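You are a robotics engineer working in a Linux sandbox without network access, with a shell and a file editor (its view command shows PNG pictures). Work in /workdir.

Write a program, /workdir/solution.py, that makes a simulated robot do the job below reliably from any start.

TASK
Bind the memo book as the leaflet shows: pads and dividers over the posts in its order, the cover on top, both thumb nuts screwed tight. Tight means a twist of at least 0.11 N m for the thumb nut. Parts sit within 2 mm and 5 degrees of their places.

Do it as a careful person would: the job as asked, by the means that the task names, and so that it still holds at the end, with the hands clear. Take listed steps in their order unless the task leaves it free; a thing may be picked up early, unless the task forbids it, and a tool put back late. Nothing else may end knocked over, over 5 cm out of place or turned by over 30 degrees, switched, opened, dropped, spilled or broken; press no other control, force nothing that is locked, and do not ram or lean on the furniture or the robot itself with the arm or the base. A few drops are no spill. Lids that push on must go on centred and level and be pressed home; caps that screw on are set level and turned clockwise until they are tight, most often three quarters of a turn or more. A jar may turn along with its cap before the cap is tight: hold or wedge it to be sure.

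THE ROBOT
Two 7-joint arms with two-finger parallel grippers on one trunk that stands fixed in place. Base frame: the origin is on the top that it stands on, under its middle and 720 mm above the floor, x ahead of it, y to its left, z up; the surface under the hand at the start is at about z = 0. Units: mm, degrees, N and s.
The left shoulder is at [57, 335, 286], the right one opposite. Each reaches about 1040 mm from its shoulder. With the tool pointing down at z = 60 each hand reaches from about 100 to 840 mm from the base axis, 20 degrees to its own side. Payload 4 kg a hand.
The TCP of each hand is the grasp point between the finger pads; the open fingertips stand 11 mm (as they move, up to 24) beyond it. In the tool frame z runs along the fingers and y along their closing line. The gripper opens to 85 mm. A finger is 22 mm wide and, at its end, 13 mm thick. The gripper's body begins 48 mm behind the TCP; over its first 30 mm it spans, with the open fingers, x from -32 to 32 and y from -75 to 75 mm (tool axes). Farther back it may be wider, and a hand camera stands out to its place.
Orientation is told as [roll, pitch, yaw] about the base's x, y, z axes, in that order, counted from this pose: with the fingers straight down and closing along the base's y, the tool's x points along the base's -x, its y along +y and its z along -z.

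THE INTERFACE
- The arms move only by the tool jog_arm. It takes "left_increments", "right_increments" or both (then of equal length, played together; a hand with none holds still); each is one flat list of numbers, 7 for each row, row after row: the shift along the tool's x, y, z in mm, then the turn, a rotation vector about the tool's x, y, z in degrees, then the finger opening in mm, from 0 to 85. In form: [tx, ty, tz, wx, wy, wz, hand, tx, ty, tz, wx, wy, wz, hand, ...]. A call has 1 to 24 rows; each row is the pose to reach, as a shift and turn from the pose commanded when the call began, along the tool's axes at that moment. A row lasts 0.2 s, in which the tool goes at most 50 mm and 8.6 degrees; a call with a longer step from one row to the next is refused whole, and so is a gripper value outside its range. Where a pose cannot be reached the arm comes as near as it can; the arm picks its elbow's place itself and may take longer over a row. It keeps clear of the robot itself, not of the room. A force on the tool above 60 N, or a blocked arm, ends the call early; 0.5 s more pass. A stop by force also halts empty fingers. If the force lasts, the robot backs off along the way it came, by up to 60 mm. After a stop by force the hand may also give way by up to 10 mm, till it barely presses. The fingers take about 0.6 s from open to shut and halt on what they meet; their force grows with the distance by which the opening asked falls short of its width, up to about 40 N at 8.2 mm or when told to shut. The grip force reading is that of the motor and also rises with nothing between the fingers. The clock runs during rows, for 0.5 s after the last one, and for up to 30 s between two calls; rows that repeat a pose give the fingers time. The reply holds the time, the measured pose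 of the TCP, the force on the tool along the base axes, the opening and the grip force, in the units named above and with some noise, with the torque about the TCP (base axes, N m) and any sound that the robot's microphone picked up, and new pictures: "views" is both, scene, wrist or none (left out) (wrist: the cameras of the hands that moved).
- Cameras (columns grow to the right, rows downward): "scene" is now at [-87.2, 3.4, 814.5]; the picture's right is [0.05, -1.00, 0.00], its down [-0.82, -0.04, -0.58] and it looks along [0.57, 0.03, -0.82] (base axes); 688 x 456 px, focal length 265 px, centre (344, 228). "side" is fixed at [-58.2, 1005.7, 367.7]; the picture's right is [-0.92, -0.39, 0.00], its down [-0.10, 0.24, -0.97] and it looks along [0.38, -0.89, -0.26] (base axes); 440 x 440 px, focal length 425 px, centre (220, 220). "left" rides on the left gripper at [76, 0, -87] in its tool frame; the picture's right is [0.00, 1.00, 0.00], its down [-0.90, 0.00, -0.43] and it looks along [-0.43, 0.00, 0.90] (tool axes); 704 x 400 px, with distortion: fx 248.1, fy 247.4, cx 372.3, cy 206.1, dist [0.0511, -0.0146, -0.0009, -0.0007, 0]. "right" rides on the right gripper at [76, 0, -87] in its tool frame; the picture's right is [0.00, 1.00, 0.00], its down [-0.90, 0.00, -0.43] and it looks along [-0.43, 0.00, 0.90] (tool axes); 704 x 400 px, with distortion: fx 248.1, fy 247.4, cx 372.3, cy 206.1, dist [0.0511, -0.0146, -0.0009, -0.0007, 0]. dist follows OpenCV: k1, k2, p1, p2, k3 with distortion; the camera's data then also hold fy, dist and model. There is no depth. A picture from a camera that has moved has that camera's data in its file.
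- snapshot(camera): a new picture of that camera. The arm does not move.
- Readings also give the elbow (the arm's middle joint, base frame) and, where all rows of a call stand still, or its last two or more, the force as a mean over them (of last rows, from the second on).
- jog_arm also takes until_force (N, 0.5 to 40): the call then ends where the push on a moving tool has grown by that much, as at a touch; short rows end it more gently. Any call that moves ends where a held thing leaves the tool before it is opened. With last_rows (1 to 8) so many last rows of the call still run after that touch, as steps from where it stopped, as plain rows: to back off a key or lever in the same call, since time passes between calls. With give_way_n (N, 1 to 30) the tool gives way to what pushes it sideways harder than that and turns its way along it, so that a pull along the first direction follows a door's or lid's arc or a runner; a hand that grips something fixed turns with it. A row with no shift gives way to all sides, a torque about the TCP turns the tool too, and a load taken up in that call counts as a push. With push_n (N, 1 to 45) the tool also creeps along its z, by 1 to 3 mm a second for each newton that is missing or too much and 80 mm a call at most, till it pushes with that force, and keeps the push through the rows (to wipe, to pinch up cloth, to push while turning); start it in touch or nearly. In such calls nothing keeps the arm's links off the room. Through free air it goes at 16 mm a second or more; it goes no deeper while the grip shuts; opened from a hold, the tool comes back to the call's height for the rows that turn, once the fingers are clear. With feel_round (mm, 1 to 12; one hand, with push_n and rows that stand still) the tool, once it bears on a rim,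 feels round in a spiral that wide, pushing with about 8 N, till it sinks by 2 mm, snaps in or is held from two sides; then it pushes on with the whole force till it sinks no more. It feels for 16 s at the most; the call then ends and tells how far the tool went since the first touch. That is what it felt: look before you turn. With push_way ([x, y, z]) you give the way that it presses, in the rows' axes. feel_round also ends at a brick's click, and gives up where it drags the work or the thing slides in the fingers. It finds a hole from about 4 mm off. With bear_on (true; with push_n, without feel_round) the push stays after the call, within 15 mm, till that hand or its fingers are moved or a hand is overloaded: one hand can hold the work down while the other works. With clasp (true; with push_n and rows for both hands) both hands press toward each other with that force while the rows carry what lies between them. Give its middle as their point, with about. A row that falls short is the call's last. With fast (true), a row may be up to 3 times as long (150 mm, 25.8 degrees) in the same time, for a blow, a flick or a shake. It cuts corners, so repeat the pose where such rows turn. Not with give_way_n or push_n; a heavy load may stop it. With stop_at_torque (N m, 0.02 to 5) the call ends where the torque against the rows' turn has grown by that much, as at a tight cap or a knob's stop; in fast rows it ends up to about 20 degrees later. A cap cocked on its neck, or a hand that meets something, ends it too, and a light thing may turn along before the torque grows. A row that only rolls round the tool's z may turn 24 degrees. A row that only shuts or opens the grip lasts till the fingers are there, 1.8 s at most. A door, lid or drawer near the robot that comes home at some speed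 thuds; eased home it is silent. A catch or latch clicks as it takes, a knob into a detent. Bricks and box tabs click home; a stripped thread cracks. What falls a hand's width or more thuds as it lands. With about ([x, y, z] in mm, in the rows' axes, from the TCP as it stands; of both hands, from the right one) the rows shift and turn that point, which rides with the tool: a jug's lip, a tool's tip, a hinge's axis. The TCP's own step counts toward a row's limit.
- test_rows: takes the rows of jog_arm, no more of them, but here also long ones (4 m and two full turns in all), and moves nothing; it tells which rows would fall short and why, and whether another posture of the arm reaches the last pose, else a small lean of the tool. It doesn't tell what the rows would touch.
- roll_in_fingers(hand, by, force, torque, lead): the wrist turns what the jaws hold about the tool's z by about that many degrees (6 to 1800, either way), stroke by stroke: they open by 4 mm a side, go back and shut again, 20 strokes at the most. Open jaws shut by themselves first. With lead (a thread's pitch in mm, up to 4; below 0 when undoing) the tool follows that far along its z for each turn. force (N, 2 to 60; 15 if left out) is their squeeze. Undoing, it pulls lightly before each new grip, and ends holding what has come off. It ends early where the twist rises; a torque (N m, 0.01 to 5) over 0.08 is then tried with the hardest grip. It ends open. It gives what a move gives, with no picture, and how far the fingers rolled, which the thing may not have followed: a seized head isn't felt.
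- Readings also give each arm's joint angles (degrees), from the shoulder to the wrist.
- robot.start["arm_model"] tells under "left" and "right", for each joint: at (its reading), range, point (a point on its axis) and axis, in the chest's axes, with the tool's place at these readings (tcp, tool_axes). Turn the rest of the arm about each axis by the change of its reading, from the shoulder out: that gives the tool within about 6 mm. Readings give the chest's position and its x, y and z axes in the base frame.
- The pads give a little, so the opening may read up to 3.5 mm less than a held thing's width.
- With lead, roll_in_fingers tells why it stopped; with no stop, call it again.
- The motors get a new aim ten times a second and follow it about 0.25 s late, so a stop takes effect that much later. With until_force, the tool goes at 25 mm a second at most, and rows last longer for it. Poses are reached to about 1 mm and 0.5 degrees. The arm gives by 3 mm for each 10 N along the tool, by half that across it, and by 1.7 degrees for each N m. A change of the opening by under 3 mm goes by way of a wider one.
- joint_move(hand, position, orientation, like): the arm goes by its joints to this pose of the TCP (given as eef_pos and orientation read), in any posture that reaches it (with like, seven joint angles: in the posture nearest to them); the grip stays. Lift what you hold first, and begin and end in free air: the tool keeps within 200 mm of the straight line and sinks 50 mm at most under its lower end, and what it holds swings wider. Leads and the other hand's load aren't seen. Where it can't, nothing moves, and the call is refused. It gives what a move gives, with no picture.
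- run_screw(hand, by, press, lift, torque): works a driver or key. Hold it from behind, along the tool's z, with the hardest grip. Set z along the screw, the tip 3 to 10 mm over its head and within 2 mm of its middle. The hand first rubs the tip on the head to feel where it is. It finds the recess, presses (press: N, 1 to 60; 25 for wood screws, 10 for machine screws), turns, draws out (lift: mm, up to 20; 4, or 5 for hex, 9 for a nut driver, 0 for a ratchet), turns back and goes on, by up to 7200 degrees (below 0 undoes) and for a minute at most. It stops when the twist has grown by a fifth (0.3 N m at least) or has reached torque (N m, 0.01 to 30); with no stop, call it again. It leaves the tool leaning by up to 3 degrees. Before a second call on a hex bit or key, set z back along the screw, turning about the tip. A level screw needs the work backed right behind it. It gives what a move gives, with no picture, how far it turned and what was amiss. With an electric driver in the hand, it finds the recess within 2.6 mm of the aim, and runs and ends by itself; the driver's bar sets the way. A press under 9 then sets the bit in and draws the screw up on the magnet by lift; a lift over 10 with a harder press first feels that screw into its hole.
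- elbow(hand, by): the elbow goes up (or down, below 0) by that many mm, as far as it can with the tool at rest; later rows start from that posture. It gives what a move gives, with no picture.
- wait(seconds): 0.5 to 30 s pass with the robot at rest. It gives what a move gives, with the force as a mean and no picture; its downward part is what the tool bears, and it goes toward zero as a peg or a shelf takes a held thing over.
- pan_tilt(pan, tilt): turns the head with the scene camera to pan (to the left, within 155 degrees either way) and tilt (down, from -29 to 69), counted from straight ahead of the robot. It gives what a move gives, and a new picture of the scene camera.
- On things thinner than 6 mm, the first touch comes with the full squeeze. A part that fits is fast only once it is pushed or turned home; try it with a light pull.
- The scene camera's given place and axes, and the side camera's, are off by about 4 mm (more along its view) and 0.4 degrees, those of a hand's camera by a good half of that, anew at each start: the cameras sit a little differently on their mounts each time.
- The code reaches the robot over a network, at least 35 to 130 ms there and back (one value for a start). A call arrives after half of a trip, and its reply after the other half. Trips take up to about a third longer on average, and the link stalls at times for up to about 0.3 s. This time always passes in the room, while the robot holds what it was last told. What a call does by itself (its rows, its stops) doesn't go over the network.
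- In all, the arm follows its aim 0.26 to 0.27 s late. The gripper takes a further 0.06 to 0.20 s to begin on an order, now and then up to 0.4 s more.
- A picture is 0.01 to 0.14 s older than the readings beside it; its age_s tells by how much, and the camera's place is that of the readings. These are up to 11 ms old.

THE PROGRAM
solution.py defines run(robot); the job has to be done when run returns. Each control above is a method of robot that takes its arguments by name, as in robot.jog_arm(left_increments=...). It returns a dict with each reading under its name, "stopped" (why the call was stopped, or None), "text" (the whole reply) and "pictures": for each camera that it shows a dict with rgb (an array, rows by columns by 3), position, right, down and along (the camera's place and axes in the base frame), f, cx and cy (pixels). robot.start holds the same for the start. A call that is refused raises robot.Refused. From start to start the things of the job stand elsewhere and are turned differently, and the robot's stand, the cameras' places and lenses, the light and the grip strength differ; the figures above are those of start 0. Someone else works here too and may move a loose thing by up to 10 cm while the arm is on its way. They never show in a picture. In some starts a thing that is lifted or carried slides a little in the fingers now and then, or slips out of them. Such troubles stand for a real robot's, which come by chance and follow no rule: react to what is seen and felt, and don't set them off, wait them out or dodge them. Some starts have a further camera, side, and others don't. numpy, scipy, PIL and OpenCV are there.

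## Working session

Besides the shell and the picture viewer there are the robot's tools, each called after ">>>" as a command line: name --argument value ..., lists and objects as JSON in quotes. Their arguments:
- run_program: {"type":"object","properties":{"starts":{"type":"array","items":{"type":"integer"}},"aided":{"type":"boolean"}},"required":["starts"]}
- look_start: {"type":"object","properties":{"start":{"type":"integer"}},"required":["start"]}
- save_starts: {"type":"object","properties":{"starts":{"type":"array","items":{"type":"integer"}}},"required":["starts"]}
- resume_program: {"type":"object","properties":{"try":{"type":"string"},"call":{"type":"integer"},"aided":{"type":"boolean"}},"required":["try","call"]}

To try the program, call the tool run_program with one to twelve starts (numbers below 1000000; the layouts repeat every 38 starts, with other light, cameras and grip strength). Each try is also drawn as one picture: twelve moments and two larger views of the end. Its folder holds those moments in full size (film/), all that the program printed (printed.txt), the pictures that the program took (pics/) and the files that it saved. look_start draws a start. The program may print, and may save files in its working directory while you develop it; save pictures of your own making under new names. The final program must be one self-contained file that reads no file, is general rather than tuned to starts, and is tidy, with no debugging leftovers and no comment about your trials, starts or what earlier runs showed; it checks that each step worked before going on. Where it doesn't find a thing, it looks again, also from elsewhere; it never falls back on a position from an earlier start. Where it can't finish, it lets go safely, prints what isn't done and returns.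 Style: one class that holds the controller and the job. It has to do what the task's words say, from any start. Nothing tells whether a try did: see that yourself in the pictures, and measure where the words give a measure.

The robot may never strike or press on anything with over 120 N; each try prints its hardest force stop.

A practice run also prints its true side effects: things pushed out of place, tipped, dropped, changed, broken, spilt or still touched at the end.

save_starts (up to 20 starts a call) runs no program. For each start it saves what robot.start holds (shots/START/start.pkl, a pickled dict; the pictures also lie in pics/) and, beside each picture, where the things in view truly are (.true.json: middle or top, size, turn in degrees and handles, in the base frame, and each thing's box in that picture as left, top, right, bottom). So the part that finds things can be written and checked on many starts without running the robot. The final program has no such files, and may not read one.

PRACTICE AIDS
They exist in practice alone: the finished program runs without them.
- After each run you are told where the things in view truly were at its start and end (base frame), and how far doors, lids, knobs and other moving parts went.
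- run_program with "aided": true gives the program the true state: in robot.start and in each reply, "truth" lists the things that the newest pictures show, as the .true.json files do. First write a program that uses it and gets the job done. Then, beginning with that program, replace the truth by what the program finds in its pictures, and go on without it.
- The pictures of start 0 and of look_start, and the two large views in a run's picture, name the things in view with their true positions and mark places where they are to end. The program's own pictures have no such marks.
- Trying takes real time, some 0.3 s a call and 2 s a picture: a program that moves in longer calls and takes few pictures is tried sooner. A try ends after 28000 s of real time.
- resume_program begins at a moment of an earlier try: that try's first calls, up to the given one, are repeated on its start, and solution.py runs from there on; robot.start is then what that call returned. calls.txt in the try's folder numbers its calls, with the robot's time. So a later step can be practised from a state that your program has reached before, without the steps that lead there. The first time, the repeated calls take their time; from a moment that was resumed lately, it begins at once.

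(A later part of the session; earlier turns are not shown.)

```bash
cd /workdir; sed -n 436,562p runs/035_start312/log.txt | cut -c1-200
```

```text
1386.8  bring nut start_nut
1386.8   search nut
1400.1    =take_in 2items [306.9 -77.    0. ] 220 -> None nut(234.4,-250.6,10.3 y-129 t90.0)s0.87 err[-0.6  0.4 -0.7]y0t-0
1400.1   next move[nut(234.4,-250.6,10.3 y-129 t90.0) s0.87 book=True ['l9.6', 'l9.8', 'r18.1', 'r21.0'] grasp[l<234.4,-250.6,31.0 y-39 t0> c9.6 u-21 p0 r-90 o35 b11.0]] 1.3s
1412.6   =take_in 2items [ 234.4 -250.6   10.3] 160 -> None nut(234.5,-251.0,10.7 y76 t90.0)s0.87 err[-0.5 -0.  -0.3]y0t-0
1412.6   next move[nut(234.5,-251.0,10.7 y76 t90.0) s0.87 book=True ['l6.9', 'r7.2', 'l9.6', 'r11.9'] grasp[l<237.0,-241.0,28.6 y-104 t30> c6.9 u-18 p60 r-0 o41 b11.0]] 1.2s
1412.6   pick move[nut(234.5,-251.0,10.7 y76 t90.0) s0.87 book=True ['l6.9', 'r7.2', 'l9.6', 'r11.9'] grasp[l<237.0,-241.0,28.6 y-104 t30> c6.9 u-18 p60 r-0 o41 b11.0]]
1425.7    =still_there nut(234.7,-251.0,10.6 y-104 t90.0) s0.87 view -> True  err[-0.3  0.  -0.4]y0t-0
1443.3    =creep left <234.7,-251.0,31.3 y-14 t0> 3.5 10 -> True <234.7,-251.5,32.2 y-14 t0> F[ 0.3 -0.6 -0.7] w34.9
1444.3    =reach_down left <234.7,-251.0,31.3 y-14 t0> 35.0 -> True <234.6,-250.3,31.2 y-14 t0> F[-0.2 -0.4  0.3] w34.9
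1445.7    =set_opening left 6.0 -> True <235.0,-250.4,32.4 y-14 t0> F[ 0.9 -0.3  0.6] w14.7
1448.1    =creep left <235.0,-250.4,64.4 y-14 t0> 15 0 -> True <234.8,-250.4,63.3 y-14 t0> F[ 0.1 -0.2 -0.3] w14.7
1449.5    =still_held -> True grip[-0.1  0.3 21.8] p0.0 r-89.5 fit0.69 err[0.3 0.1 0.1]y0t-0
1449.5   =pick -> True 
1449.5   =ready_for_book -> False 
1449.5   set_down
1452.0    =still_held -> True grip[-0.2  0.3 22.1] p0.0 r-89.3 fit0.69 err[0.5 0.3 0.3]y0t-0
1456.8    =creep left <250.3,-260.0,29.4 y-14 t0> 3 11 -> False <250.9,-260.9,32.1 y-14 t0> F[0.5 0.3 0.8] w14.7
1458.2    =set_opening left 25.7 -> True <250.9,-260.9,32.0 y-14 t0> F[ 0.9 -0.5  0.2] w25.3
1459.6   next move[nut(251.1,-260.6,7.5 y0 t0.0) s0.87 book=True ['l0.0', 'l0.0', 'r5.5', 'r6.3'] grasp[l<251.1,-260.6,28.1 y-15 t0> c0.0 u0 p0 r0 o41 b11.0]] 1.6s
1464.5   =take_in 2items [ 251.1 -260.6    7.5] 160 -> None nut(252.6,-260.8,10.2 y75 t90.0)s0.85 err[-0.4  0.2 -0.8]y0t-0
1464.5   next move[nut(252.6,-260.8,10.2 y75 t90.0) s0.85 book=True ['l6.9', 'r7.2', 'l9.9', 'r12.0'] grasp[l<255.3,-250.9,28.1 y-105 t30> c6.9 u-18 p60 r-0 o41 b11.0]] 1.1s
1464.5   pick move[nut(252.6,-260.8,10.2 y75 t90.0) s0.85 book=True ['l6.9', 'r7.2', 'l9.9', 'r12.0'] grasp[l<255.3,-250.9,28.1 y-105 t30> c6.9 u-18 p60 r-0 o41 b11.0]]
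1475.3    =still_there nut(252.5,-260.8,10.3 y-105 t90.0) s0.85 view -> True  err[-0.5  0.2 -0.7]y0t-0
1487.5    =creep left <252.5,-260.8,31.0 y165 t0> 3.5 10 -> True <252.2,-260.6,31.5 y165 t0> F[ 0.8  0.1 -0.5] w35.2
1488.5    =reach_down left <252.5,-260.8,31.0 y165 t0> 35.0 -> True <253.2,-261.0,30.6 y165 t0> F[-0.8 -0.5  0.8] w35.2
1489.7    =set_opening left 6.0 -> True <253.1,-261.0,30.5 y165 t0> F[ 0.4  0.9 -0.2] w14.9
1492.1    =creep left <253.1,-261.0,62.5 y165 t0> 15 0 -> True <252.7,-261.0,63.3 y165 t0> F[-0.5 -1.1 -0.4] w14.9
1493.5    =still_held -> True grip[ 0.4  0.1 19.1] p0.0 r89.8 fit0.67 err[ 0.4 -0.3  1. ]y0t-1
1493.5   =pick -> True 
1493.5   =ready_for_book -> False 
1493.5   set_down
1497.3    =still_held -> True grip[ 0.6  0.1 18.9] p0.0 r89.8 fit0.67 err[1.  0.1 1.7]y0t-0
1502.3    =creep left <268.5,-259.6,26.2 y165 t0> 3 11 -> False <269.3,-259.3,30.6 y165 t0> F[-0.2  0.1  0.8] w14.7
1503.5    =set_opening left 25.9 -> True <269.5,-259.3,30.5 y165 t0> F[ 0.9 -0.1 -0.5] w26.3
1504.9   next move[nut(269.8,-259.6,7.5 y0 t0.0) s0.85 book=True ['l0.0', 'l0.0', 'r5.0', 'r5.1'] grasp[l<269.8,-259.6,28.1 y165 t0> c0.0 u0 p0 r0 o41 b11.0]] 1.7s
1509.9   =take_in 2items [ 269.8 -259.6    7.5] 160 -> None nut(271.5,-259.5,10.5 y75 t90.0)s0.89 err[ 0.5  0.5 -0.5]y0t-0
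1509.9   next move[nut(271.5,-259.5,10.5 y75 t90.0) s0.89 book=True ['l6.9', 'r7.2', 'l9.5', 'r11.1'] grasp[l<274.2,-249.5,28.4 y-105 t30> c6.9 u-18 p60 r0 o41 b11.0]] 1.4s
1509.9   pick move[nut(271.5,-259.5,10.5 y75 t90.0) s0.89 book=True ['l6.9', 'r7.2', 'l9.5', 'r11.1'] grasp[l<274.2,-249.5,28.4 y-105 t30> c6.9 u-18 p60 r0 o41 b11.0]]
1515.9    =still_there nut(271.4,-259.4,10.5 y-105 t90.0) s0.89 view -> True  err[ 0.4  0.6 -0.5]y0t-0
1533.6    =creep left <271.4,-259.4,31.2 y-15 t0> 3.5 10 -> True <272.7,-259.5,30.2 y-15 t0> F[0.5 0.1 1.4] w34.7
1534.6    =reach_down left <271.4,-259.4,31.2 y-15 t0> 35.0 -> True <271.9,-259.1,31.2 y-15 t0> F[-0.4 -0.2 -0.9] w34.7
1536.0    =set_opening left 6.0 -> True <270.9,-258.9,31.1 y-15 t0> F[-0.5 -0.3 -0.4] w14.7
1538.4    =creep left <270.9,-258.9,63.1 y-15 t0> 15 0 -> True <271.0,-259.1,63.1 y-15 t0> F[ 0.4 -0.9 -0.7] w14.7
1539.9    =still_held -> True grip[-1.1  0.1 20. ] p0.0 r-89.8 fit0.64 err[ 0.3 -0.2 -0. ]y0t-0
1539.9   =pick -> True 
1539.9   =ready_for_book -> False 
1539.9   set_down
1544.3    =still_held -> True grip[-1.1  0.1 20.1] p0.0 r-89.8 fit0.64 err[0.4 0.  0. ]y0t-0
1550.1    =creep left <268.4,-259.8,27.4 y-15 t0> 3 11 -> False <269.6,-259.7,30.5 y-15 t0> F[-1.  -0.5  0. ] w14.7
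1551.3    =set_opening left 25.7 -> True <269.6,-259.6,30.4 y-15 t0> F[ 0.7 -0.8 -1.2] w25.3
1552.7   next move[nut(270.6,-259.9,7.5 y0 t0.0) s0.89 book=True ['l0.0', 'l0.0', 'r5.0', 'r5.1'] grasp[l<270.6,-259.9,28.1 y-15 t0> c0.0 u0 p0 r0 o41 b11.0]] 1.5s
1557.6   =take_in 2items [ 270.6 -259.9    7.5] 160 -> None nut(272.5,-260.6,10.4 y75 t90.0)s0.90 err[-0.5  0.4 -0.6]y0t-0
1557.6   next move[nut(272.5,-260.6,10.4 y75 t90.0) s0.90 book=True ['l6.9', 'r7.2', 'l9.9', 'r11.1'] grasp[l<275.2,-250.6,28.3 y-105 t30> c6.9 u-18 p60 r-0 o41 b11.0]] 1.3s
1557.6   pick move[nut(272.5,-260.6,10.4 y75 t90.0) s0.90 book=True ['l6.9', 'r7.2', 'l9.9', 'r11.1'] grasp[l<275.2,-250.6,28.3 y-105 t30> c6.9 u-18 p60 r-0 o41 b11.0]]
1568.5    =still_there nut(272.8,-260.6,10.0 y-106 t90.0) s0.90 view -> True  err[-0.2  0.4 -1. ]y0t-0
1587.4    =creep left <272.8,-260.6,30.7 y-16 t0> 3.5 10 -> True <272.3,-261.5,31.0 y-16 t0> F[-0.1 -0.4  0.2] w35.6
1588.4    =reach_down left <272.8,-260.6,30.7 y-16 t0> 35.0 -> True <272.7,-261.0,31.0 y-16 t0> F[ 0.5  1.1 -1.2] w35.6
1589.8    =set_opening left 6.0 -> True <272.7,-261.2,30.9 y-16 t0> F[-0.6 -0.3  0.7] w14.6
1592.2    =creep left <272.7,-261.2,62.9 y-16 t0> 15 0 -> True <274.9,-259.9,62.2 y-16 t0> F[-1.1  0.5 -0.1] w14.6
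1593.6    =still_held -> True grip[-0.   0.5 20.7] p0.0 r-89.7 fit0.67 err[ 0.4  0.  -0. ]y0t-0
1593.6   =pick -> True 
1593.6   =ready_for_book -> False 
1593.6   set_down
1596.0    =still_held -> True grip[ 0.1  0.3 20.7] p0.0 r-89.4 fit0.60 err[ 0.4  0.3 -0.5]y0t-0
1601.0    =creep left <269.5,-260.1,28.1 y-16 t0> 3 11 -> False <269.2,-260.4,30.6 y-16 t0> F[ 0.1 -0.2  0.7] w14.6
1602.2    =set_opening left 25.6 -> True <269.1,-260.4,30.5 y-16 t0> F[-1.1  0.4  0.4] w25.1
1603.6   next move[nut(269.1,-260.0,7.5 y0 t0.0) s0.90 book=True ['l0.0', 'l0.0', 'r5.0', 'r5.1'] grasp[l<269.1,-260.0,28.1 y-15 t0> c0.0 u0 p0 r0 o41 b11.0]] 1.4s
1608.3   =take_in 2items [ 269.1 -260.     7.5] 160 -> None nut(268.6,-260.1,10.4 y74 t90.0)s0.87 err[-0.4 -0.1  0.4]y0t-0
1608.3   next move[nut(268.6,-260.1,10.4 y74 t90.0) s0.87 book=True ['l6.9', 'r7.2', 'l9.9', 'r11.1'] grasp[l<271.5,-250.2,28.3 y-106 t30> c6.9 u-18 p60 r-0 o41 b11.0]] 1.3s
1608.3   pick move[nut(268.6,-260.1,10.4 y74 t90.0) s0.87 book=True ['l6.9', 'r7.2', 'l9.9', 'r11.1'] grasp[l<271.5,-250.2,28.3 y-106 t30> c6.9 u-18 p60 r-0 o41 b11.0]]
1620.6    =still_there nut(268.8,-260.1,10.1 y-106 t90.0) s0.87 view -> True  err[-0.2 -0.1  0.1]y0t-0
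1633.1    =creep left <268.8,-260.1,30.8 y164 t0> 3.5 10 -> True <268.7,-260.0,31.1 y164 t0> F[-0.5  0.5 -0.5] w35.0
1634.1    =reach_down left <268.8,-260.1,30.8 y164 t0> 35.0 -> True <268.7,-260.1,31.3 y164 t0> F[-0.2  0.1  0.1] w35.0
1635.5    =set_opening left 6.0 -> True <268.8,-260.1,30.1 y164 t0> F[ 0.1 -0.8 -0.3] w15.2
1637.9    =creep left <268.8,-260.1,62.1 y164 t0> 15 0 -> True <268.7,-259.9,62.8 y164 t0> F[ 0.1 -0.4  0.4] w15.2
1639.3    =still_held -> True grip[ 0.2  0.  19.2] p0.0 r89.7 fit0.60 err[0.7 0.6 0.4]y0t-1
1639.3   =pick -> True 
1639.3   =ready_for_book -> False 
1639.3   set_down
1643.5    =still_held -> True grip[ 0.3 -0.  19.2] p0.0 r89.5 fit0.67 err[0.3 0.2 0.5]y0t-1
1648.5    =creep left <270.0,-259.7,26.5 y164 t0> 3 11 -> False <269.0,-260.1,29.9 y164 t0> F[0.6 0.  0.5] w14.9
1649.7    =set_opening left 26.2 -> True <269.0,-260.0,29.8 y164 t0> F[ 0.5 -0.2 -0.7] w26.3
1651.1   next move[nut(269.3,-260.2,7.5 y0 t0.0) s0.87 book=True ['l0.0', 'l0.0', 'r5.0', 'r5.1'] grasp[l<269.3,-260.2,28.1 y165 t0> c0.0 u0 p0 r0 o41 b11.0]] 1.5s
1655.8   =take_in 2items [ 269.3 -260.2    7.5] 160 -> None nut(269.7,-259.8,10.5 y73 t90.0)s0.89 err[0.7 0.2 0.5]y0t-0
1655.8   next move[nut(269.7,-259.8,10.5 y73 t90.0) s0.89 book=True ['l6.9', 'r7.2', 'l9.5', 'r11.1'] grasp[l<272.8,-249.9,28.4 y-107 t30> c6.9 u-18 p60 r-0 o41 b11.0]] 0.8s
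1655.8   pick move[nut(269.7,-259.8,10.5 y73 t90.0) s0.89 book=True ['l6.9', 'r7.2', 'l9.5', 'r11.1'] grasp[l<272.8,-249.9,28.4 y-107 t30> c6.9 u-18 p60 r-0 o41 b11.0]]
1660.9    =still_there nut(269.5,-259.7,10.0 y-107 t90.0) s0.89 view -> True  err[0.5 0.3 0. ]y0t-0
1673.3    =creep left <269.5,-259.7,30.8 y163 t0> 3.5 10 -> True <270.5,-259.3,30.4 y163 t0> F[ 0.6  0.6 -0.4] w34.9
1674.3    =reach_down left <269.5,-259.7,30.8 y163 t0> 35.0 -> True <270.4,-259.4,31.5 y163 t0> F[-0.6 -0.4 -0.8] w34.9
1675.7    =set_opening left 6.0 -> True <270.4,-259.3,31.4 y163 t0> F[ 0.5 -0.1  0.3] w14.9
1678.1    =creep left <270.4,-259.3,63.4 y163 t0> 15 0 -> True <269.6,-259.1,63.0 y163 t0> F[-0.9  0.1 -0.3] w14.9
1679.5    =still_held -> True grip[-0.2 -0.2 20. ] p0.0 r89.8 fit0.67 err[0.6 0.9 0.9]y0t-0
1679.5   =pick -> True 
1679.5   =ready_for_book -> False 
1679.5   set_down
1681.7    =still_held -> True grip[ 0.3  0.2 19.6] p0.0 r89.9 fit0.67 err[ 1.  -0.8  1.4]y0t1
1686.3    =creep left <270.7,-261.4,27.0 y163 t0> 3 11 -> False <270.3,-260.2,30.9 y163 t0> F[-0.1 -0.5  0.5] w14.9
1687.5    =set_opening left 25.9 -> True <270.3,-260.2,30.8 y163 t0> F[ 0.6 -0.2  0.5] w26.5
1688.9   next move[nut(270.6,-260.6,7.5 y0 t0.0) s0.89 book=True ['l0.0', 'l0.0', 'r5.0', 'r5.1'] grasp[l<270.6,-260.6,28.1 y165 t0> c0.0 u0 p0 r0 o41 b11.0]] 1.5s
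1693.6   =take_in 2items [ 270.6 -260.6    7.5] 160 -> None nut(269.9,-260.0,10.3 y72 t90.0)s0.88 err[-0.1 -0.   0.3]y0t-0
1693.6   next move[nut(269.9,-260.0,10.3 y72 t90.0) s0.88 book=True ['l6.9', 'r7.2', 'l9.5', 'r11.1'] grasp[l<273.0,-250.2,28.2 y-108 t30> c6.9 u-18 p60 r-0 o41 b11.0]] 1.2s
1693.6   pick move[nut(269.9,-260.0,10.3 y72 t90.0) s0.88 book=True ['l6.9', 'r7.2', 'l9.5', 'r11.1'] grasp[l<273.0,-250.2,28.2 y-108 t30> c6.9 u-18 p60 r-0 o41 b11.0]]
1699.4    =still_there nut(269.8,-259.9,10.0 y-107 t90.0) s0.88 view -> True  err[-0.2  0.1  0. ]y0t-0
1712.0    =creep left <269.8,-259.9,30.8 y163 t0> 3.5 10 -> True <270.3,-259.0,29.8 y162 t0> F[ 0.1  0.6 -0.1] w35.0
1713.0    =reach_down left <269.8,-259.9,30.8 y163 t0> 35.0 -> True <269.7,-260.9,30.8 y162 t0> F[ 0.   0.4 -0.8] w35.0
1714.4    =set_opening left 6.0 -> True <269.7,-260.8,31.5 y162 t0> F[-0.7 -0.3 -0.3] w15.2
1716.8    =creep left <269.7,-260.8,63.5 y162 t0> 15 0 -> True <269.9,-261.9,63.0 y162 t0> F[ 0.3 -0.1  0. ] w15.2
1718.4    =still_held -> True grip[-0.6  0.2 20.8] p0.0 r89.6 fit0.62 err[ 0.2 -0.1  0.2]y0t1
1718.4   =pick -> True 
1718.4   =ready_for_book -> False 
1718.4   set_down
1720.6    =still_held -> True grip[-0.4  0.2 20.7] p0.0 r89.6 fit0.62 err[-0.4  0.3  0.1]y0t1
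1726.3    =creep left <270.1,-259.5,28.0 y162 t0> 3 11 -> False <269.6,-259.3,31.4 y162 t0> F[0.4 0.3 1.2] w14.9
1727.5    =set_opening left 26.2 -> True <268.7,-259.3,31.2 y162 t0> F[-0.2 -0.4 -0.7] w26.5
1728.9   next move[nut(269.1,-259.5,7.5 y0 t0.0) s0.88 book=True ['l0.0', 'l0.0', 'r5.0', 'r5.1'] grasp[l<269.1,-259.5,28.1 y165 t0> c0.0 u0 p0 r0 o41 b11.0]] 1.4s
1733.6   =take_in 2items [ 269.1 -259.5    7.5] 160 -> None nut(269.1,-258.9,10.5 y73 t90.0)s0.87 err[0.1 0.1 0.5]y0t-0
1733.6   next move[nut(269.1,-258.9,10.5 y73 t90.0) s0.87 book=True ['l6.9', 'r7.2', 'l9.5', 'r11.1'] grasp[l<272.2,-249.1,28.3 y-107 t30> c6.9 u-18 p60 r-0 o41 b11.0]] 1.3s
1733.6   pick move[nut(269.1,-258.9,10.5 y73 t90.0) s0.87 book=True ['l6.9', 'r7.2', 'l9.5', 'r11.1'] grasp[l<272.2,-249.1,28.3 y-107 t30> c6.9 u-18 p60 r-0 o41 b11.0]]
1739.5    =still_there nut(269.0,-258.9,10.3 y-107 t90.0) s0.87 view -> True  err[0.  0.1 0.3]y0t-0
1751.7    =creep left <269.0,-258.9,31.0 y163 t0> 3.5 10 -> True <268.2,-259.0,31.0 y163 t0> F[-0.5 -0.2 -0.1] w35.1
1752.7    =reach_down left <269.0,-258.9,31.0 y163 t0> 35.0 -> True <269.0,-258.9,31.8 y163 t0> F[-1.1  0.4 -0.2] w35.1
1754.2    =set_opening left 6.0 -> True <268.9,-258.9,31.7 y163 t0> F[ 1.  -0.9  0.2] w14.8
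1756.6    =creep left <268.9,-258.9,63.7 y163 t0> 15 0 -> True <268.9,-260.3,63.0 y163 t0> F[ 0.8 -0.4 -0.7] w14.8
1758.0    =still_held -> False <269.5,-257.0,106.0 y163 t0> F[-0.1 -0.4  1. ] w6.8
1758.0   =pick -> False 
1758.0   search nut
```

```bash
cd /workdir; cat dev/parts/a_head.py; cat dev/trace.py; cat dev/pic.py
```

```text
"""Binds the memo book: threads the pages over the posts in the leaflet's order and screws both nuts tight.

Units are mm, degrees and N. A pose is a 4 x 4 matrix in the base frame. A sheet's frame lies in its middle, with x
along its length, y toward its holes and z out of its face; the book's frame is that of the back cover's face.
"""
import itertools
from types import SimpleNamespace

import cv2
import numpy as np
from scipy import ndimage
from scipy.optimize import linear_sum_assignment, linprog
from scipy.spatial.transform import Rotation

HANDS = ("left", "right")
SIDE, OTHER = {"left": 1, "right": -1}, {"left": "right", "right": "left"}
UP = np.array([0.0, 0.0, 1.0])
STILL = np.eye(4)
TOOL_DOWN = np.diag([-1.0, 1.0, -1.0])

PADS = ("pink", "yellow", "green", "blue")
DIVIDERS = ("orange", "teal", "purple")
PAGES = PADS + DIVIDERS
SHEET_SIZE = {**dict.fromkeys(PADS, (118.0, 56.0, 8.0)), **dict.fromkeys(DIVIDERS, (118.0, 56.0, 2.0)),
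              "cover": (120.0, 58.0, 3.0)}
TAB_PLACE = {"orange": 18.0, "teal": 0.0, "purple": -18.0}
HOLES = np.array([[-40.0, 18.0], [40.0, 18.0]])
HOLE_RADIUS = 3.5
BOOK_FACE, POST_TOP, POST_RADIUS, TIP_RADIUS = 8.0, 57.0, 2.5, 1.5
REST_SIZE, NUT_BOARD_SIZE = (330.0, 120.0, 6.0), (110.0, 40.0, 8.0)
NUT_RADIUS, NUT_HEIGHT, THREAD_PITCH = 10.3, 15.0, 0.8
TIGHTEN_TO = 0.16

# Against the table's grey: hue, its spread, weakest and strongest tint, darkest and lightest brightness.
COLOURS = {"pink": (-33, 18, 0.06, 0.33, 0.05, 9), "shaded pink": (-36, 7, 0.16, 0.27, -0.5, 9),
           "yellow": (22, 7, 0.08, 0.65, 0.15, 9), "shaded yellow": (20, 4, 0.36, 0.6, -0.4, 9),
           "green": (62, 30, 0.06, 0.27, 0.0, 9), "shaded green": (73, 10, 0.14, 0.27, -0.6, 9),
           "blue": (180, 18, 0.06, 0.28, -0.3, 9), "shaded blue": (180, 7, 0.15, 0.25, -0.7, 9),
           "orange": (13, 8, 0.15, 1.4, -0.1, 9), "deep orange": (4, 11, 0.55, 1.4, 0.08, 9),
           "purple": (-105, 18, 0.14, 0.6, -0.5, 9), "pale purple": (-74, 24, 0.12, 0.4, 0.12, 9),
           "teal": (147, 12, 0.13, 1.4, -9, 9),
           "crimson": (-42, 11, 0.3, 1.6, -9, 9), "cover": (-36, 18, 0.15, 1.6, -9, 9),
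           "wood": (-3, 5, 0.15, 0.75, -9, 0.2), "brass": (17, 5, 0.45, 1.4, -9, 0.4)}
SHEET_HUES = {"pink": (-31, 20), "yellow": (21, 10), "green": (66, 30), "blue": (180, 24), "orange": (7, 10),
              "teal": (147, 15), "purple": (-92, 36), "cover": (-38, 25)}
PRINTED_HUES = {"pink": (-48, 12), "yellow": (22, 7), "green": (87, 18), "blue": (-178, 11), "orange": (1, 7),
                "teal": (150, 11), "purple": (-121, 15)}


# ======================= development tracing =======================
import os, re, sys, time, pickle, traceback, functools
_log = open('log.txt', 'w', buffering=1); _depth = [0]; _views = []; _B = [None]; _truth = {}
np.set_printoptions(linewidth=200, suppress=True)
def L(*a): print(f"{_B[0].state['t']:6.1f} " + ' ' * _depth[0], *a, file=_log)
def _p(P): return f"({P[0,3]:.1f},{P[1,3]:.1f},{P[2,3]:.1f} y{heading(P[:3,0 if abs(P[2,0]) < .95 else 2]):.0f} t{tilt_of(P[:3,2]):.1f})"
def _t(P):
    y, l = yaw_and_lean(P); return f"<{P[0,3]:.1f},{P[1,3]:.1f},{P[2,3]:.1f} y{y:.0f} t{np.linalg.norm(l):.0f}>"
def _kind(n): return {'cover': 'front cover', 'nut': 'thumb nut'}.get(n) or ('punched note pad' if n in PADS else 'tab divider')
def _err(n, P):
    c = [t for t in _truth.get('now', []) if t['name'] == _kind(n)]
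    if not c: return ''
    q = apply(P, [6.5 if n in DIVIDERS else 0, 0, 0]); t = min(c, key=lambda t: np.linalg.norm(q - t['centre']))
    return f" err{(q - t['centre']).round(1)}y{0 if n == 'nut' else wrap(heading(P[:3,0]) - t['yaw']):.0f}t{tilt_of(P[:3,2]) - t['tilt']:.0f}"
def _s(x):
    if isinstance(x, np.ndarray): return _t(x) if x.shape == (4, 4) else str(x.round(1)) if x.size < 8 else 'arr'
    if isinstance(x, float): return f'{x:.1f}'
    if isinstance(x, SimpleNamespace):
        if hasattr(x, 'rgb'): return 'view'
        if hasattr(x, 'grasps'): return f"move[{x.thing.name}{_p(x.thing.pose)} s{x.thing.score:.2f} book={x.for_book} {[g.hand[0] + f'{g.cost:.1f}' for g in x.grasps]} {_s(x.push or (x.grasps[0] if x.grasps else ''))}]"
        if hasattr(x, 'bite'): return f"grasp[{x.hand[0]}{_t(x.tool)} c{x.cost:.1f} u{inverse(x.grip)[0,3]:.0f} p{level_pitch(x.grip):.0f} r{np.degrees(np.arcsin(x.grip[1,2])):.0f} o{x.opening:.0f} b{x.bite:.1f}]"
        if hasattr(x, 'shift'): return f"push[{x.hand[0]}{_t(x.tool)} c{x.cost:.1f} by{x.shift.round()} to{_p(x.result)}]"
        if hasattr(x, 'pose'): return f"{getattr(x, 'name', '')}{_p(x.pose)} s{getattr(x, 'score', 0):.2f}"
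        return 'ns'
    if isinstance(x, list): return f'{len(x)}items' if x and not isinstance(x[0], str) else str(x)
    return getattr(x, '__name__', None) or str(x)
def _trace(name, enter=True, after=None, quiet=None):
    f = getattr(MemoBinder, name)
    def g(self, *a, **k):
        if enter: L(name, *[_s(x) for x in a]); _depth[0] += 1
        try: r = f(self, *a, **k)
        finally: _depth[0] -= enter
        if not (quiet and quiet(r)): L('=' + name, *([] if enter else [_s(x) for x in a]), '->', _s(r), after(self, *a) if after else '')
        return r
    g.__name__ = name; setattr(MemoBinder, name, g)
def _hand(b, h=None, *a):
    h = h if isinstance(h, str) else b.active
    return f"{_t(b.pose(h))} F{b.force(h)} w{b.width(h)}"
def _world(b, views, place, radius):
    return ' '.join(f"{t.name}{_p(t.pose)}s{t.score:.2f}{_err(t.name, t.pose) if radius < 300 else ''}" for t in b.loose_things() + (b.boards if radius > 300 else []) if setattr(t, 'score', getattr(t, 'score', 0)) or radius > 300 or t.views is views) + (f" missing {[n for n in SHEET_SIZE if n not in b.sheets and n not in b.bound]} nuts{len(b.nuts)}" if not b.all_found() else '')
for n in ('bring', 'search', 'sweep', 'pick', 'shove', 'thread', 'set_down', 'start_nut', 'tighten', 'holds_tight', 'lies_bound'): _trace(n, quiet=lambda r: r is None)
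_trace('calibrate', False, lambda b, h, l: f"{_p(b.book)} mount{b.mounts[h][:3,3].round(1)}")
_trace('read_leaflet', False, lambda b: _p(b.leaflet))
_trace('take_in', False, _world)
_trace('reach_down', False, _hand); _trace('creep', False, _hand); _trace('set_opening', False, _hand); _trace('roll', False, _hand)
_trace('still_there', False, lambda b, t, v: _err(t.name, t.pose))
_trace('still_held', False, lambda b: f"grip{b.held.grip[:3,3].round(1)} p{level_pitch(b.held.grip):.1f} r{np.degrees(np.arcsin(b.held.grip[1,2])):.1f} fit{_fit[0]:.2f}{_err(b.held.name, b.held_pose())}" if b.held else _hand(b))
_trace('gauge_nut', False, lambda b, p: f"grip{b.held.grip[:3,3].round(1)}{_err('nut', b.held_pose())}")
_trace('slide_down', False, lambda b, s: f"bottom {b.held_bottom():.1f}")
_trace('feel_height', False); _trace('sits_on_post', False); _trace('measure_posts', False, lambda b, v: _p(b.book))
_trace('ready_for_book', False, quiet=lambda r: r)
_trace('travel', False, lambda b, h, *a: f"{_hand(b, h)} q{b.joints(h).round()}", quiet=lambda r: r)
_trace('unwind', True, lambda b, h: f"{_hand(b, h)} q{b.joints(h).round()}"); _trace('look_at', False, quiet=lambda r: r); _trace('park', False, quiet=lambda r: r)
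_fit = [0]; _fh = fit_held
def fit_held(*a):
    r = _fh(*a); _fit[0] = r.score; return r
_fs = fit_sheet
def fit_sheet(*a, **k):
    r = _fs(*a, **k)
    if sys._getframe(1).f_code.co_name in ('seen_on_posts', 'still_there'): L(' fit', _s(r), _err(r.name, r.pose))
    return r
_call = MemoBinder.call
def _call2(self, control, **k):
    r = _call(self, control, **k); _truth['calls'] = _truth.get('calls', 0) + 1
    if 'push_n' in k and self.held: L('pushed', f'bottom {self.held_bottom():.1f}')
    if control == 'joint_move': L('! joint_move', k['hand'])
    if r.get('truth'): _truth['now'] = r['truth']
    if r['stopped'] and 'changed by as much' not in r['stopped']: L('!', control, r['stopped'][:150], r['text'][:150] if r['stopped'] == 'refused' else '', r.get('fingers rolled', ''))
    for line_ in r['text'].split('\n'):
        if re.search('sound|heard|thud|click|crack|microphone', line_): L('!!', line_[:150])
    return r
MemoBinder.call = _call2
_ra = MemoBinder.robot_agrees
def _ra2(self, hand, poses):
    picked = [poses[i] for i in np.unique(np.linspace(0, len(poses) - 1, 24).round().astype(int))]
    try: t = self.robot.test_rows(**self.rows(hand, picked))["text"]
    except self.robot.Refused as e: t = 'would fall short ' + str(e)
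    if 'would fall short' in t: L('disagree', _t(self.pose(hand)), _t(poses[-1]), t[:170])
    return 'would fall short' not in t
MemoBinder.robot_agrees = _ra2
_vw = MemoBinder.view
def _vw2(self, camera):
    v = _vw(self, camera); v.camera = camera
    _views.append(dict(t=self.state['t'], by=sys._getframe(1).f_code.co_name, png=cv2.imencode('.png', v.rgb)[1], truth=self.state.get('truth'),
                       held=self.held and (self.held.name, self.held.grip.copy()), book=self.book, bound=list(self.bound),
                       **{k: getattr(v, k) for k in ('lens', 'camera', 'dist', 'tool', 'mount', 'opening')}))
    return v
MemoBinder.view = _vw2
_worlds = []; _nm = MemoBinder.next_move
def _nm2(self, wanted):
    strip = lambda t: SimpleNamespace(**{k: v for k, v in vars(t).items() if k not in ('views', 'fits')})
    _worlds.append(dict(t=self.state['t'], wanted=wanted.name, sheets={n: strip(t) for n, t in self.sheets.items()}, nuts=[strip(t) for t in self.nuts], boards=[strip(t) for t in self.boards],
                        state={k: v for k, v in self.state.items() if k not in ('pictures', 'truth')},
                        **{k: pickle.loads(pickle.dumps(getattr(self, k))) for k in ('book', 'bench', 'leaflet', 'bound', 'started', 'misses', 'mounts', 'active')}, arms={h: SimpleNamespace(**{**vars(a), 'postures': {}}) for h, a in self.arms.items()}))
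    t0 = time.process_time(); r = _nm(self, wanted); L('next', _s(r), f'{time.process_time() - t0:.1f}s'); return r
MemoBinder.next_move = _nm2
def run(robot):
    t0 = time.time(); b = _B[0] = MemoBinder(robot)
    try: b.run()
    except Exception: L(traceback.format_exc()); print(traceback.format_exc()[-400:])
    finally:
        L(f"END bound {len(b.bound)} tight {len(b.tight)} real {time.time() - t0:.0f} cpu {time.process_time():.0f} pics {len(_views)} mem {__import__('resource').getrusage(0).ru_maxrss // 1000}")
        pickle.dump((_views, _worlds), open('trace.pkl', 'wb'))
exec(open('/workdir/dev/world.py').read())
run=sys.argv[1]; views,worlds=load_trace(run); ims=[]
for t in map(float,sys.argv[2:]):
    d=min(views,key=lambda d:abs(d['t']-t)); im=cv2.imdecode(d['png'],1)
    im=cv2.resize(im,(704,400)) if im.shape[1]!=704 else im
    cv2.putText(im,f"{d['t']:.0f} {d['by']}",(4,16),0,.6,(255,255,0),2); ims.append(im)
if len(ims)%2 and len(ims)>1: ims.append(ims[0]*0)
save('pic',np.vstack([np.hstack(ims[i:i+2]) for i in range(0,len(ims),2)]))
```

```bash
cd /workdir; grep -n "def " dev/parts/e_find.py; sed -n '/^def fit_nut/,/^def find_boards/p' dev/parts/e_find.py | head -120; cat dev/world.py
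```

```text
8:def plan_of(views, material, centre, radius, z, cover=()):
21:def rectangles_on(plan, size, yaws, count, least, spacing=30.0):
40:def views_of(views, point, most=3):
46:def face_points(name, inset=4.0):
52:def seen_values(views, points, image_of, cover=()):
62:def material_of(name):
66:def contrast(views, pose, first, second, cover):
76:def judge_sheet(views, name, pose, cover=()):
94:def fit_sheet(views, name, guesses, cover=(), leeway=(12, 12, 10, 15, 8, 12), reaches=(13, 7, 4, 2.5)):
107:def in_any_light(views, fit, expected, cover=()):
117:def leanings(pose, name):
127:def steep_guesses(views, name, centre, radius, cover, skip):
136:def stands_steeply(pose):
140:def colour_votes(views, sheet, cover=()):
153:def sheet_box(sheet):
157:def same_place(first, second):
162:def best_fit(sighting):
166:def may_be(sighting, material, pose):
172:def find_sheets(views, names, known, centre, radius, cover, skip):
208:def merge_sightings(known, sightings, views, centre, radius, cover):
226:def name_sheets(sightings, names):
241:def fit_slab(views, size, guess, cover):
251:def find_slabs(views, size, yaw, centre, radius, count, cover):
260:def cap_evidence(views, pose, cover):
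262:    def roughness(view):
274:def fit_nut(views, pose, cover=(), reaches=(10, 5, 2.5)):
283:def right_way_round(views, pose, cover):
287:def find_nuts(views, centre, radius, cover, skip, ground):
305:def jig_boxes(book):
313:def book_walls(book):
317:def find_book(views):
336:def calibrate_on_book(views, book, leeway):
def fit_nut(views, pose, cover=(), reaches=(10, 5, 2.5)):
    """A nut near a pose, standing or lying as that is; its frame lies in its middle, with z toward its cap."""
    standing = tilt_of(pose[:3, 2]) < 45
    leeway = (8, 8, 0.3, 0, 0, 0) if standing else (0.3, 8, 8, 20, 0, 0)
    pose = fit_outline(views, NUT_OUTLINE, pose, leeway, reaches, "brass", cover)
    score = support(views, NUT_OUTLINE, pose, "brass", cover).rim
    return SimpleNamespace(name="nut", pose=pose, standing=standing, score=score)


def right_way_round(views, pose, cover):
    return pose @ frame(rotation=turn([180, 0, 0])) if cap_evidence(views, pose, cover) < -0.3 else pose


def find_nuts(views, centre, radius, cover, skip, ground):
    """Thumb nuts round a place, at about its height; ground tells the heights at which one may rest."""
    plan, nuts = plan_of(views, "brass", centre, radius, centre[2] + 10, cover), []
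    plan.value[skip(plan.points)] = 0
    for guess in rectangles_on(plan, (20, 20), [0], 5, 0.12, 22):
        near, foot = views_of(views, guess.pose[:3, 3]), guess.pose[:3, 3] * [1, 1, 0]
        starts = [start for level in ground(foot) for start in (
            frame(foot + UP * (level + NUT_HEIGHT / 2)),
            *(frame(foot + UP * (level + NUT_RADIUS), turn(UP * yaw) @ turn([0, 90, 0])) for yaw in range(0, 180, 30)))]
        if near:
            nut = max((fit_nut(near, start, cover) for start in starts),
                      key=lambda fit: fit.score + 0.05 * fit.standing)
            nut.pose, nut.views = right_way_round(near, nut.pose, cover), views
            nut.score *= ramp(guess.fill, 0.05, 0.3)
            nuts.append(nut)
    return [nut for nut in nuts if nut.score > 0.5]


def jig_boxes(book):
    """The walls, the bed and the ears of the jig that holds the back cover."""
    parts = [*(((x * 63, 0, -2), (4, 68, 12)) for x in (-1, 1)),
             *(((x * 46.5, y * 32, -2), (37, 4, 12)) for x in (-1, 1) for y in (-1, 1)),
             ((0, 0, -5.5), (130, 68, 5)), ((0, 0, -4), (172, 22, 8))]
    return [box(book @ frame(place), size) for place, size in parts]


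def book_walls(book):
    return [(pose, half - [1, 1, 0]) for pose, half in jig_boxes(book)[:6]]


def find_book(views):
    """The back cover: a plain crimson slab with two posts on it."""
    best = SimpleNamespace(score=0.0)
    for view in views:
        plan = plan_of([view], "crimson", (330, 0), 720, BOOK_FACE)
        for guess in rectangles_on(plan, (116, 54), np.arange(-120, -59, 6), 3, 0.45):
            pose = fit_outline([view], BACK_COVER, guess.pose, (10, 10, 0, 0, 0, 8), (6, 4, 2.5), "crimson")
            near = views_of(views, pose[:3, 3])
            inside = seen_values(near or [view], apply(pose, face_points("cover", 8)),
                                 lambda seen: likeness(seen, "crimson"))
            beside = seen_values([view], apply(pose, grid((-110, 0, 110), (-55, 55), [0])),
                                 lambda seen: np.linalg.norm(seen.tint, axis=-1))
            score = support([view], BACK_COVER, pose, "crimson").rim * guess.fill * inside.sum() / (len(inside) + 3) \
                * (0.5 + 0.5 * (beside < 0.06).sum() / 6)
            if score > best.score:
                best = SimpleNamespace(pose=pose, score=score)
    return best


def calibrate_on_book(views, book, leeway):
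    """The book's pose and the camera's place on its hand, from views that are shifted and turned against each other."""
    stated, posts, fits = views[0].mount, post_outline(0), []
    book = fit_outline(views, BACK_COVER, book, np.array(leeway) * 2, (24, 12), "crimson")
    book = max((book, book @ HALF_TURN), key=lambda pose: support(
        views, posts, fit_outline(views, posts, pose, (4, 4, 3, 0, 0, 2), (8, 4, 2.5))).rim)
    for depth in (0, -3.5, 3.5):
        pose, mount = book, stated @ frame((0, 0, depth))
        for outline, reaches in ((BACK_COVER, (8, 5)), (np.vstack([BACK_COVER, posts]), (4, 2.5)), (posts, (2.5, 2.5))):
            pose, mount = fit_mount(views, outline, pose, mount, leeway, reaches, book_walls(pose))
        fits.append(SimpleNamespace(book=pose, mount=mount, score=support(views, posts, pose).rim))
    return max(fits, key=lambda fit: fit.score)
import sys,pickle,time; sys.path.insert(0,'/workdir/dev')
import glob
src=''.join(open(f).read() for f in sorted(glob.glob('/workdir/dev/parts/*.py')))
exec(compile(src,'sol','exec'))
tr=open('/workdir/dev/trace.py').read(); exec(tr[tr.index('def _p('):tr.index('def _trace(')]); _truth={}
np.set_printoptions(linewidth=200, suppress=True)
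def load_trace(run): return pickle.load(open(f'/workdir/runs/{run}/trace.pkl','rb'))
def binder(w):
    b=MemoBinder.__new__(MemoBinder); vars(b).update({k:v for k,v in w.items() if k not in('t','wanted')}); b.close_views=[]; [setattr(a,'postures',{}) for a in b.arms.values()]; b.held=None; b.parking={h:b.parking_place(h) for h in HANDS}; b.opening=dict(left=85,right=85); b.last_places={}
    for t in b.loose_things(): t.views=b.close_views
    return b
def as_view(d):
    return prepare(SimpleNamespace(rgb=cv2.imdecode(d['png'],1),**{k:d[k] for k in('lens','camera','dist','tool','mount','opening','t','by','truth','held')}))
def save(name,rgb,scale=1):
    if scale!=1: rgb=cv2.resize(rgb,None,fx=scale,fy=scale,interpolation=cv2.INTER_CUBIC)
    cv2.imwrite(f'/workdir/v/{name}.png',rgb[...,::-1] if rgb.ndim==3 else rgb)
def draw(im,view,outline,pose,col=(0,0,255),sc=1):
    for p in project(view,apply(pose,outline[:,:3])): cv2.circle(im,(int(round((p[0]*sc+(sc-1)/2)*16)),int(round((p[1]*sc+(sc-1)/2)*16))),12,col,-1,cv2.LINE_AA,4)
```

```bash
cd /workdir; cat dev/parts/n_world.py; export OMP_NUM_THREADS=1 OPENBLAS_NUM_THREADS=1; python dev/pic.py 035_start312 1507 1509.9 1515.9 1844.3
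```

```text
    # ---------------------------------------------------------------------------------------- what is on the bench

    def stack_top(self):
        return BOOK_FACE + sum(SHEET_SIZE[name][2] for name in self.bound)

    def on_post(self, post, bottom):
        """The pose of a nut on a post, with its underside at a height."""
        return self.book @ frame((*HOLES[post], bottom - BOOK_FACE + NUT_HEIGHT / 2))

    def on_posts(self, name, bottom):
        """The pose of a sheet on the posts, with its underside at a height."""
        return self.book @ frame((0, 0, bottom - BOOK_FACE + SHEET_SIZE[name][2] / 2))

    def book_boxes(self):
        """Boxes for the back cover with what is bound on it, its tabs and its nuts."""
        top = self.stack_top()
        tabs = [box(self.book @ frame((65.5, TAB_PLACE[name], top / 2 - BOOK_FACE)), (13, 18, top))
                for name in self.bound if name in DIVIDERS]
        return [box(self.book @ frame((0, 0, top / 2 - BOOK_FACE)), (120, 58, top)), *tabs,
                *(box(self.on_post(post, top), (22, 22, 26)) for post in self.started)]

    def loose_things(self):
        return [*self.sheets.values(), *self.nuts]

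    def solids(self, but=(), book=True):
        """Boxes for all that lies on the table."""
        posts = [box(self.book @ frame((*hole, POST_TOP / 2 - BOOK_FACE)), (5, 5, POST_TOP)) for hole in HOLES]
        things = [thing for thing in self.boards + self.loose_things() if not any(thing is other for other in but)]
        loose = [solid for thing in things for solid in boxes_of(thing)]
        return jig_boxes(self.book) + (posts + self.book_boxes() if book else []) + loose

    def off_the_bench(self, points):
        x, y, _ = np.moveaxis(apply(inverse(self.bench), points), -1, 0)
        return (x < -350) | (x > 440) | (y < -620) | (y > 515)

    def over_book(self, points, length=128, width=66):
        return (np.abs(apply(inverse(self.book), points)[..., :2]) < [length / 2, width / 2]).all(-1)

    def take_in(self, views, place, radius):
        """Updates what is known of the loose things and the boards round a place."""
        at_book = radius < 300 and self.over_book(place, 150, 110)
        centre = np.r_[place[:2], max(place[2], self.stack_top() + 4) if at_book else 15.0]
        names, cover = [name for name in SHEET_SIZE if name not in self.bound], self.cards() + self.book_boxes()

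        def skip(points):
            return self.off_the_bench(points) | (self.over_book(points) & (not at_book))

        known = list(self.sheets.values())
        sightings = find_sheets(views, names, known, centre, radius, cover, skip)
        self.sheets = name_sheets(merge_sightings(known, sightings, views, centre, radius, cover), names)
        cover += [sheet_box(sheet) for sheet in self.sheets.values()]
        self.track_boards(views, centre, radius, cover)
        self.track_nuts(views, centre, radius, cover)

    def track_boards(self, views, centre, radius, cover):
        for name, size, yaw, count in (("rest", REST_SIZE, 0, 2), ("nut board", NUT_BOARD_SIZE, 90, 1)):
            known = [board for board in self.boards if board.name == name]
            for board in known:
                if box_distance(centre, box(board.pose, size)) < radius:
                    score, pose = fit_slab(views_of(views, board.pose[:3, 3], 4) or views, size, board.pose, cover)
                    board.pose = pose if score > 0.5 else board.pose
            if len(known) < count and radius > 300:
                around = (centre, radius) if name == "rest" else (apply(self.bench, [110, 0, 0]), 130)
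                found = [pose for score, pose in find_slabs(views, size, yaw, *around, count, cover) if score > 0.35]
                self.boards += [SimpleNamespace(name=name, pose=pose) for pose in found
                                if all(pose_gap(pose, board.pose)[0] > 120 for board in known)]

    def track_nuts(self, views, centre, radius, cover):
        def levels(foot):
            return {0.0, float(height_at(height_map(self.solids(but=self.nuts), foot, 2), foot))}

        top = self.book[:3, 3] * [1, 1, 0] + UP * self.stack_top()
        found = find_nuts(views, centre * [1, 1, 0], radius, cover,
                          lambda points: self.off_the_bench(points) | self.over_book(points), levels)
        if "cover" in self.bound and np.abs(top - centre)[:2].max() < radius:
            found += find_nuts(views, top, 80, cover, lambda points: ~self.over_book(points, 140, 78),
                               lambda foot: [top[2]])
        for nut in self.nuts:
            place = nut.pose[:3, 3]
            if np.abs(place - centre)[:2].max() < radius - 20 \
                    and len(seen_values(views, place[None], lambda view: view.light, cover)):
                nut.score *= 0.6
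        kept = [nut for nut in self.nuts
                if nut.score > 0.35 and all(pose_gap(nut.pose, new.pose)[0] > 18 for new in found)]
        self.nuts = sorted(kept + found, key=lambda nut: -nut.score)[:len(HOLES) - len(self.started)]

    # ---------------------------------------------------------------------------------------------- looking round

    def place_book(self, pose):
        """The jig is fixed to the bench, so the book's place tells where the bench and the room round it are."""
        self.book, self.bench = pose, frame(pose[:3, 3] * [1, 1, 0])
        self.parking = {hand: self.parking_place(hand) for hand in HANDS}

    def find_the_book(self):
        for pan in (0, -40, 40, None):
            book = find_book([self.view(camera) for camera in ("scene", *HANDS)])
            if book.score > 0.45:
                return self.place_book(book.pose)
            if pan is not None:
                for hand in HANDS:
                    self.park(hand)
                self.call("pan_tilt", pan=pan, tilt=58)
        raise RuntimeError("the back cover with the posts was not found")

    def calibrate(self, hand, leeway):
        """Measures the book and the camera's place on a hand together; tells whether that worked."""
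        now = yaw_and_lean(self.pose(hand))[0]
        for yaws in ((90, -90), (180, 0), (135, -45)):
            views = [view for yaw in sorted(yaws, key=lambda yaw: abs(wrap(yaw - now)))
                     for view in self.look_at(hand, self.book[:3, 3] + UP * 10, 185, (65, -65), yaw)]
            if not views:
                return False
            fit = calibrate_on_book(views, self.book, leeway)
            if fit.score > 0.6:
                self.place_book(fit.book)
                self.mounts[hand] = fit.mount
                return True
        return False

    def read_leaflet(self):
        """Finds the leaflet and returns the pages in its order."""
        middle, evidence = apply(self.bench, [275, 0, 115]), 0
        for distance, yaw, aside in ((330, 0, 0), (400, 0, 60), (380, 30, -60), (380, -30, 0)):
            for view in self.look_with_either(middle + [0, aside, 0], distance, (0,), yaw):
                leaflet = find_leaflet(view, self.bench)
                if leaflet.score > 0.45:
                    self.leaflet, evidence = leaflet.pose, evidence + read_steps(view, leaflet.pose)
                    if order_of(evidence):
                        return order_of(evidence)
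        raise RuntimeError("the leaflet could not be read")

    def survey_views(self, hand):
        """Pictures from high up of a hand's half of the bench."""
        side = SIDE[hand]
        spots = (((150, 300), 0), ((-40, 30), 180 - 90 * side), ((-110, 300), 180))
        return [view for (x, y), yaw in spots
                for view in self.look_at(hand, apply(self.bench, [x, y * side, 0]), 360, (0,), yaw)]

    def all_found(self):
        return len(self.sheets) + len(self.bound) == len(SHEET_SIZE) \
            and len(self.nuts) + len(self.started) == len(HOLES)

    def sweep(self, found):
        """Looks over the bench closely, part by part, till something is found."""
        spots = [(x, y * side) for side in (SIDE[self.active], -SIDE[self.active])
                 for x, y in ((-150, 70), (40, 110), (290, 330), (60, 360), (-170, 340))]
        for spot in spots:
            if found():
                return
            place = apply(self.bench, [*spot, 0])
            views = self.look_with_either(place, 290, (70, -70))
            if views:
                self.take_in(views, place, 220)

    def search(self, name):
        """Looks for a thing round the place where it last was, then all over the bench."""
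        place = self.last_places.get(name)
        for turned in () if place is None else (0, 90):
            views = self.look_with_either(place * [1, 1, 0], 290, (70, -70),
                                          yaw_and_lean(self.pose(self.active))[0] + turned)
            for centre in (place * [1, 1, 0], self.book[:3, 3]) if views else ():
                if self.wanted(name) is None and np.linalg.norm((centre - place)[:2]) < 250:
                    self.take_in(views, centre, 220)
            if self.wanted(name) is not None:
                return
        self.sweep(lambda: self.wanted(name) is not None)

    def wanted(self, name):
        if name == "nut":
            return max(self.nuts, key=lambda nut: (nut.pose[2, 2] > 0.7, nut.views is self.close_views, nut.score),
                       default=None)
        return self.sheets.get(name)

    def inspect(self, thing, grasp, turned):
        """Takes a close look at a thing and at what lies round it, with the hand that is to take it."""
        place = thing.pose[:3, 3]
        yaw = (heading(thing.pose[:3, 0]) if grasp is None else yaw_and_lean(grasp.tool)[0]) + turned
        self.close_views = self.look_with_either(place, 200, (55, -55), yaw, first=grasp and grasp.hand)
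        if self.close_views:
            self.take_in(self.close_views, place, 160)

    def measure_posts(self, view):
        """Follows the back cover, which has a little play in its jig."""
        posts = post_outline(self.stack_top() - BOOK_FACE)
        posts = posts[[not any(np.linalg.norm(point[:2] - HOLES[post]) < 9 for post in self.started)
                       for point in posts]]
        pose = fit_outline([view], posts, self.book, (1, 1, 0, 0, 0, 0.5), (4, 2.5, 2.5))
        if support([view], posts, pose).rim > 0.55 and pose_gap(pose, self.book)[0] < 2.5:
            self.book = self.book @ step_pose(0.7 * step_between(self.book, pose))
```

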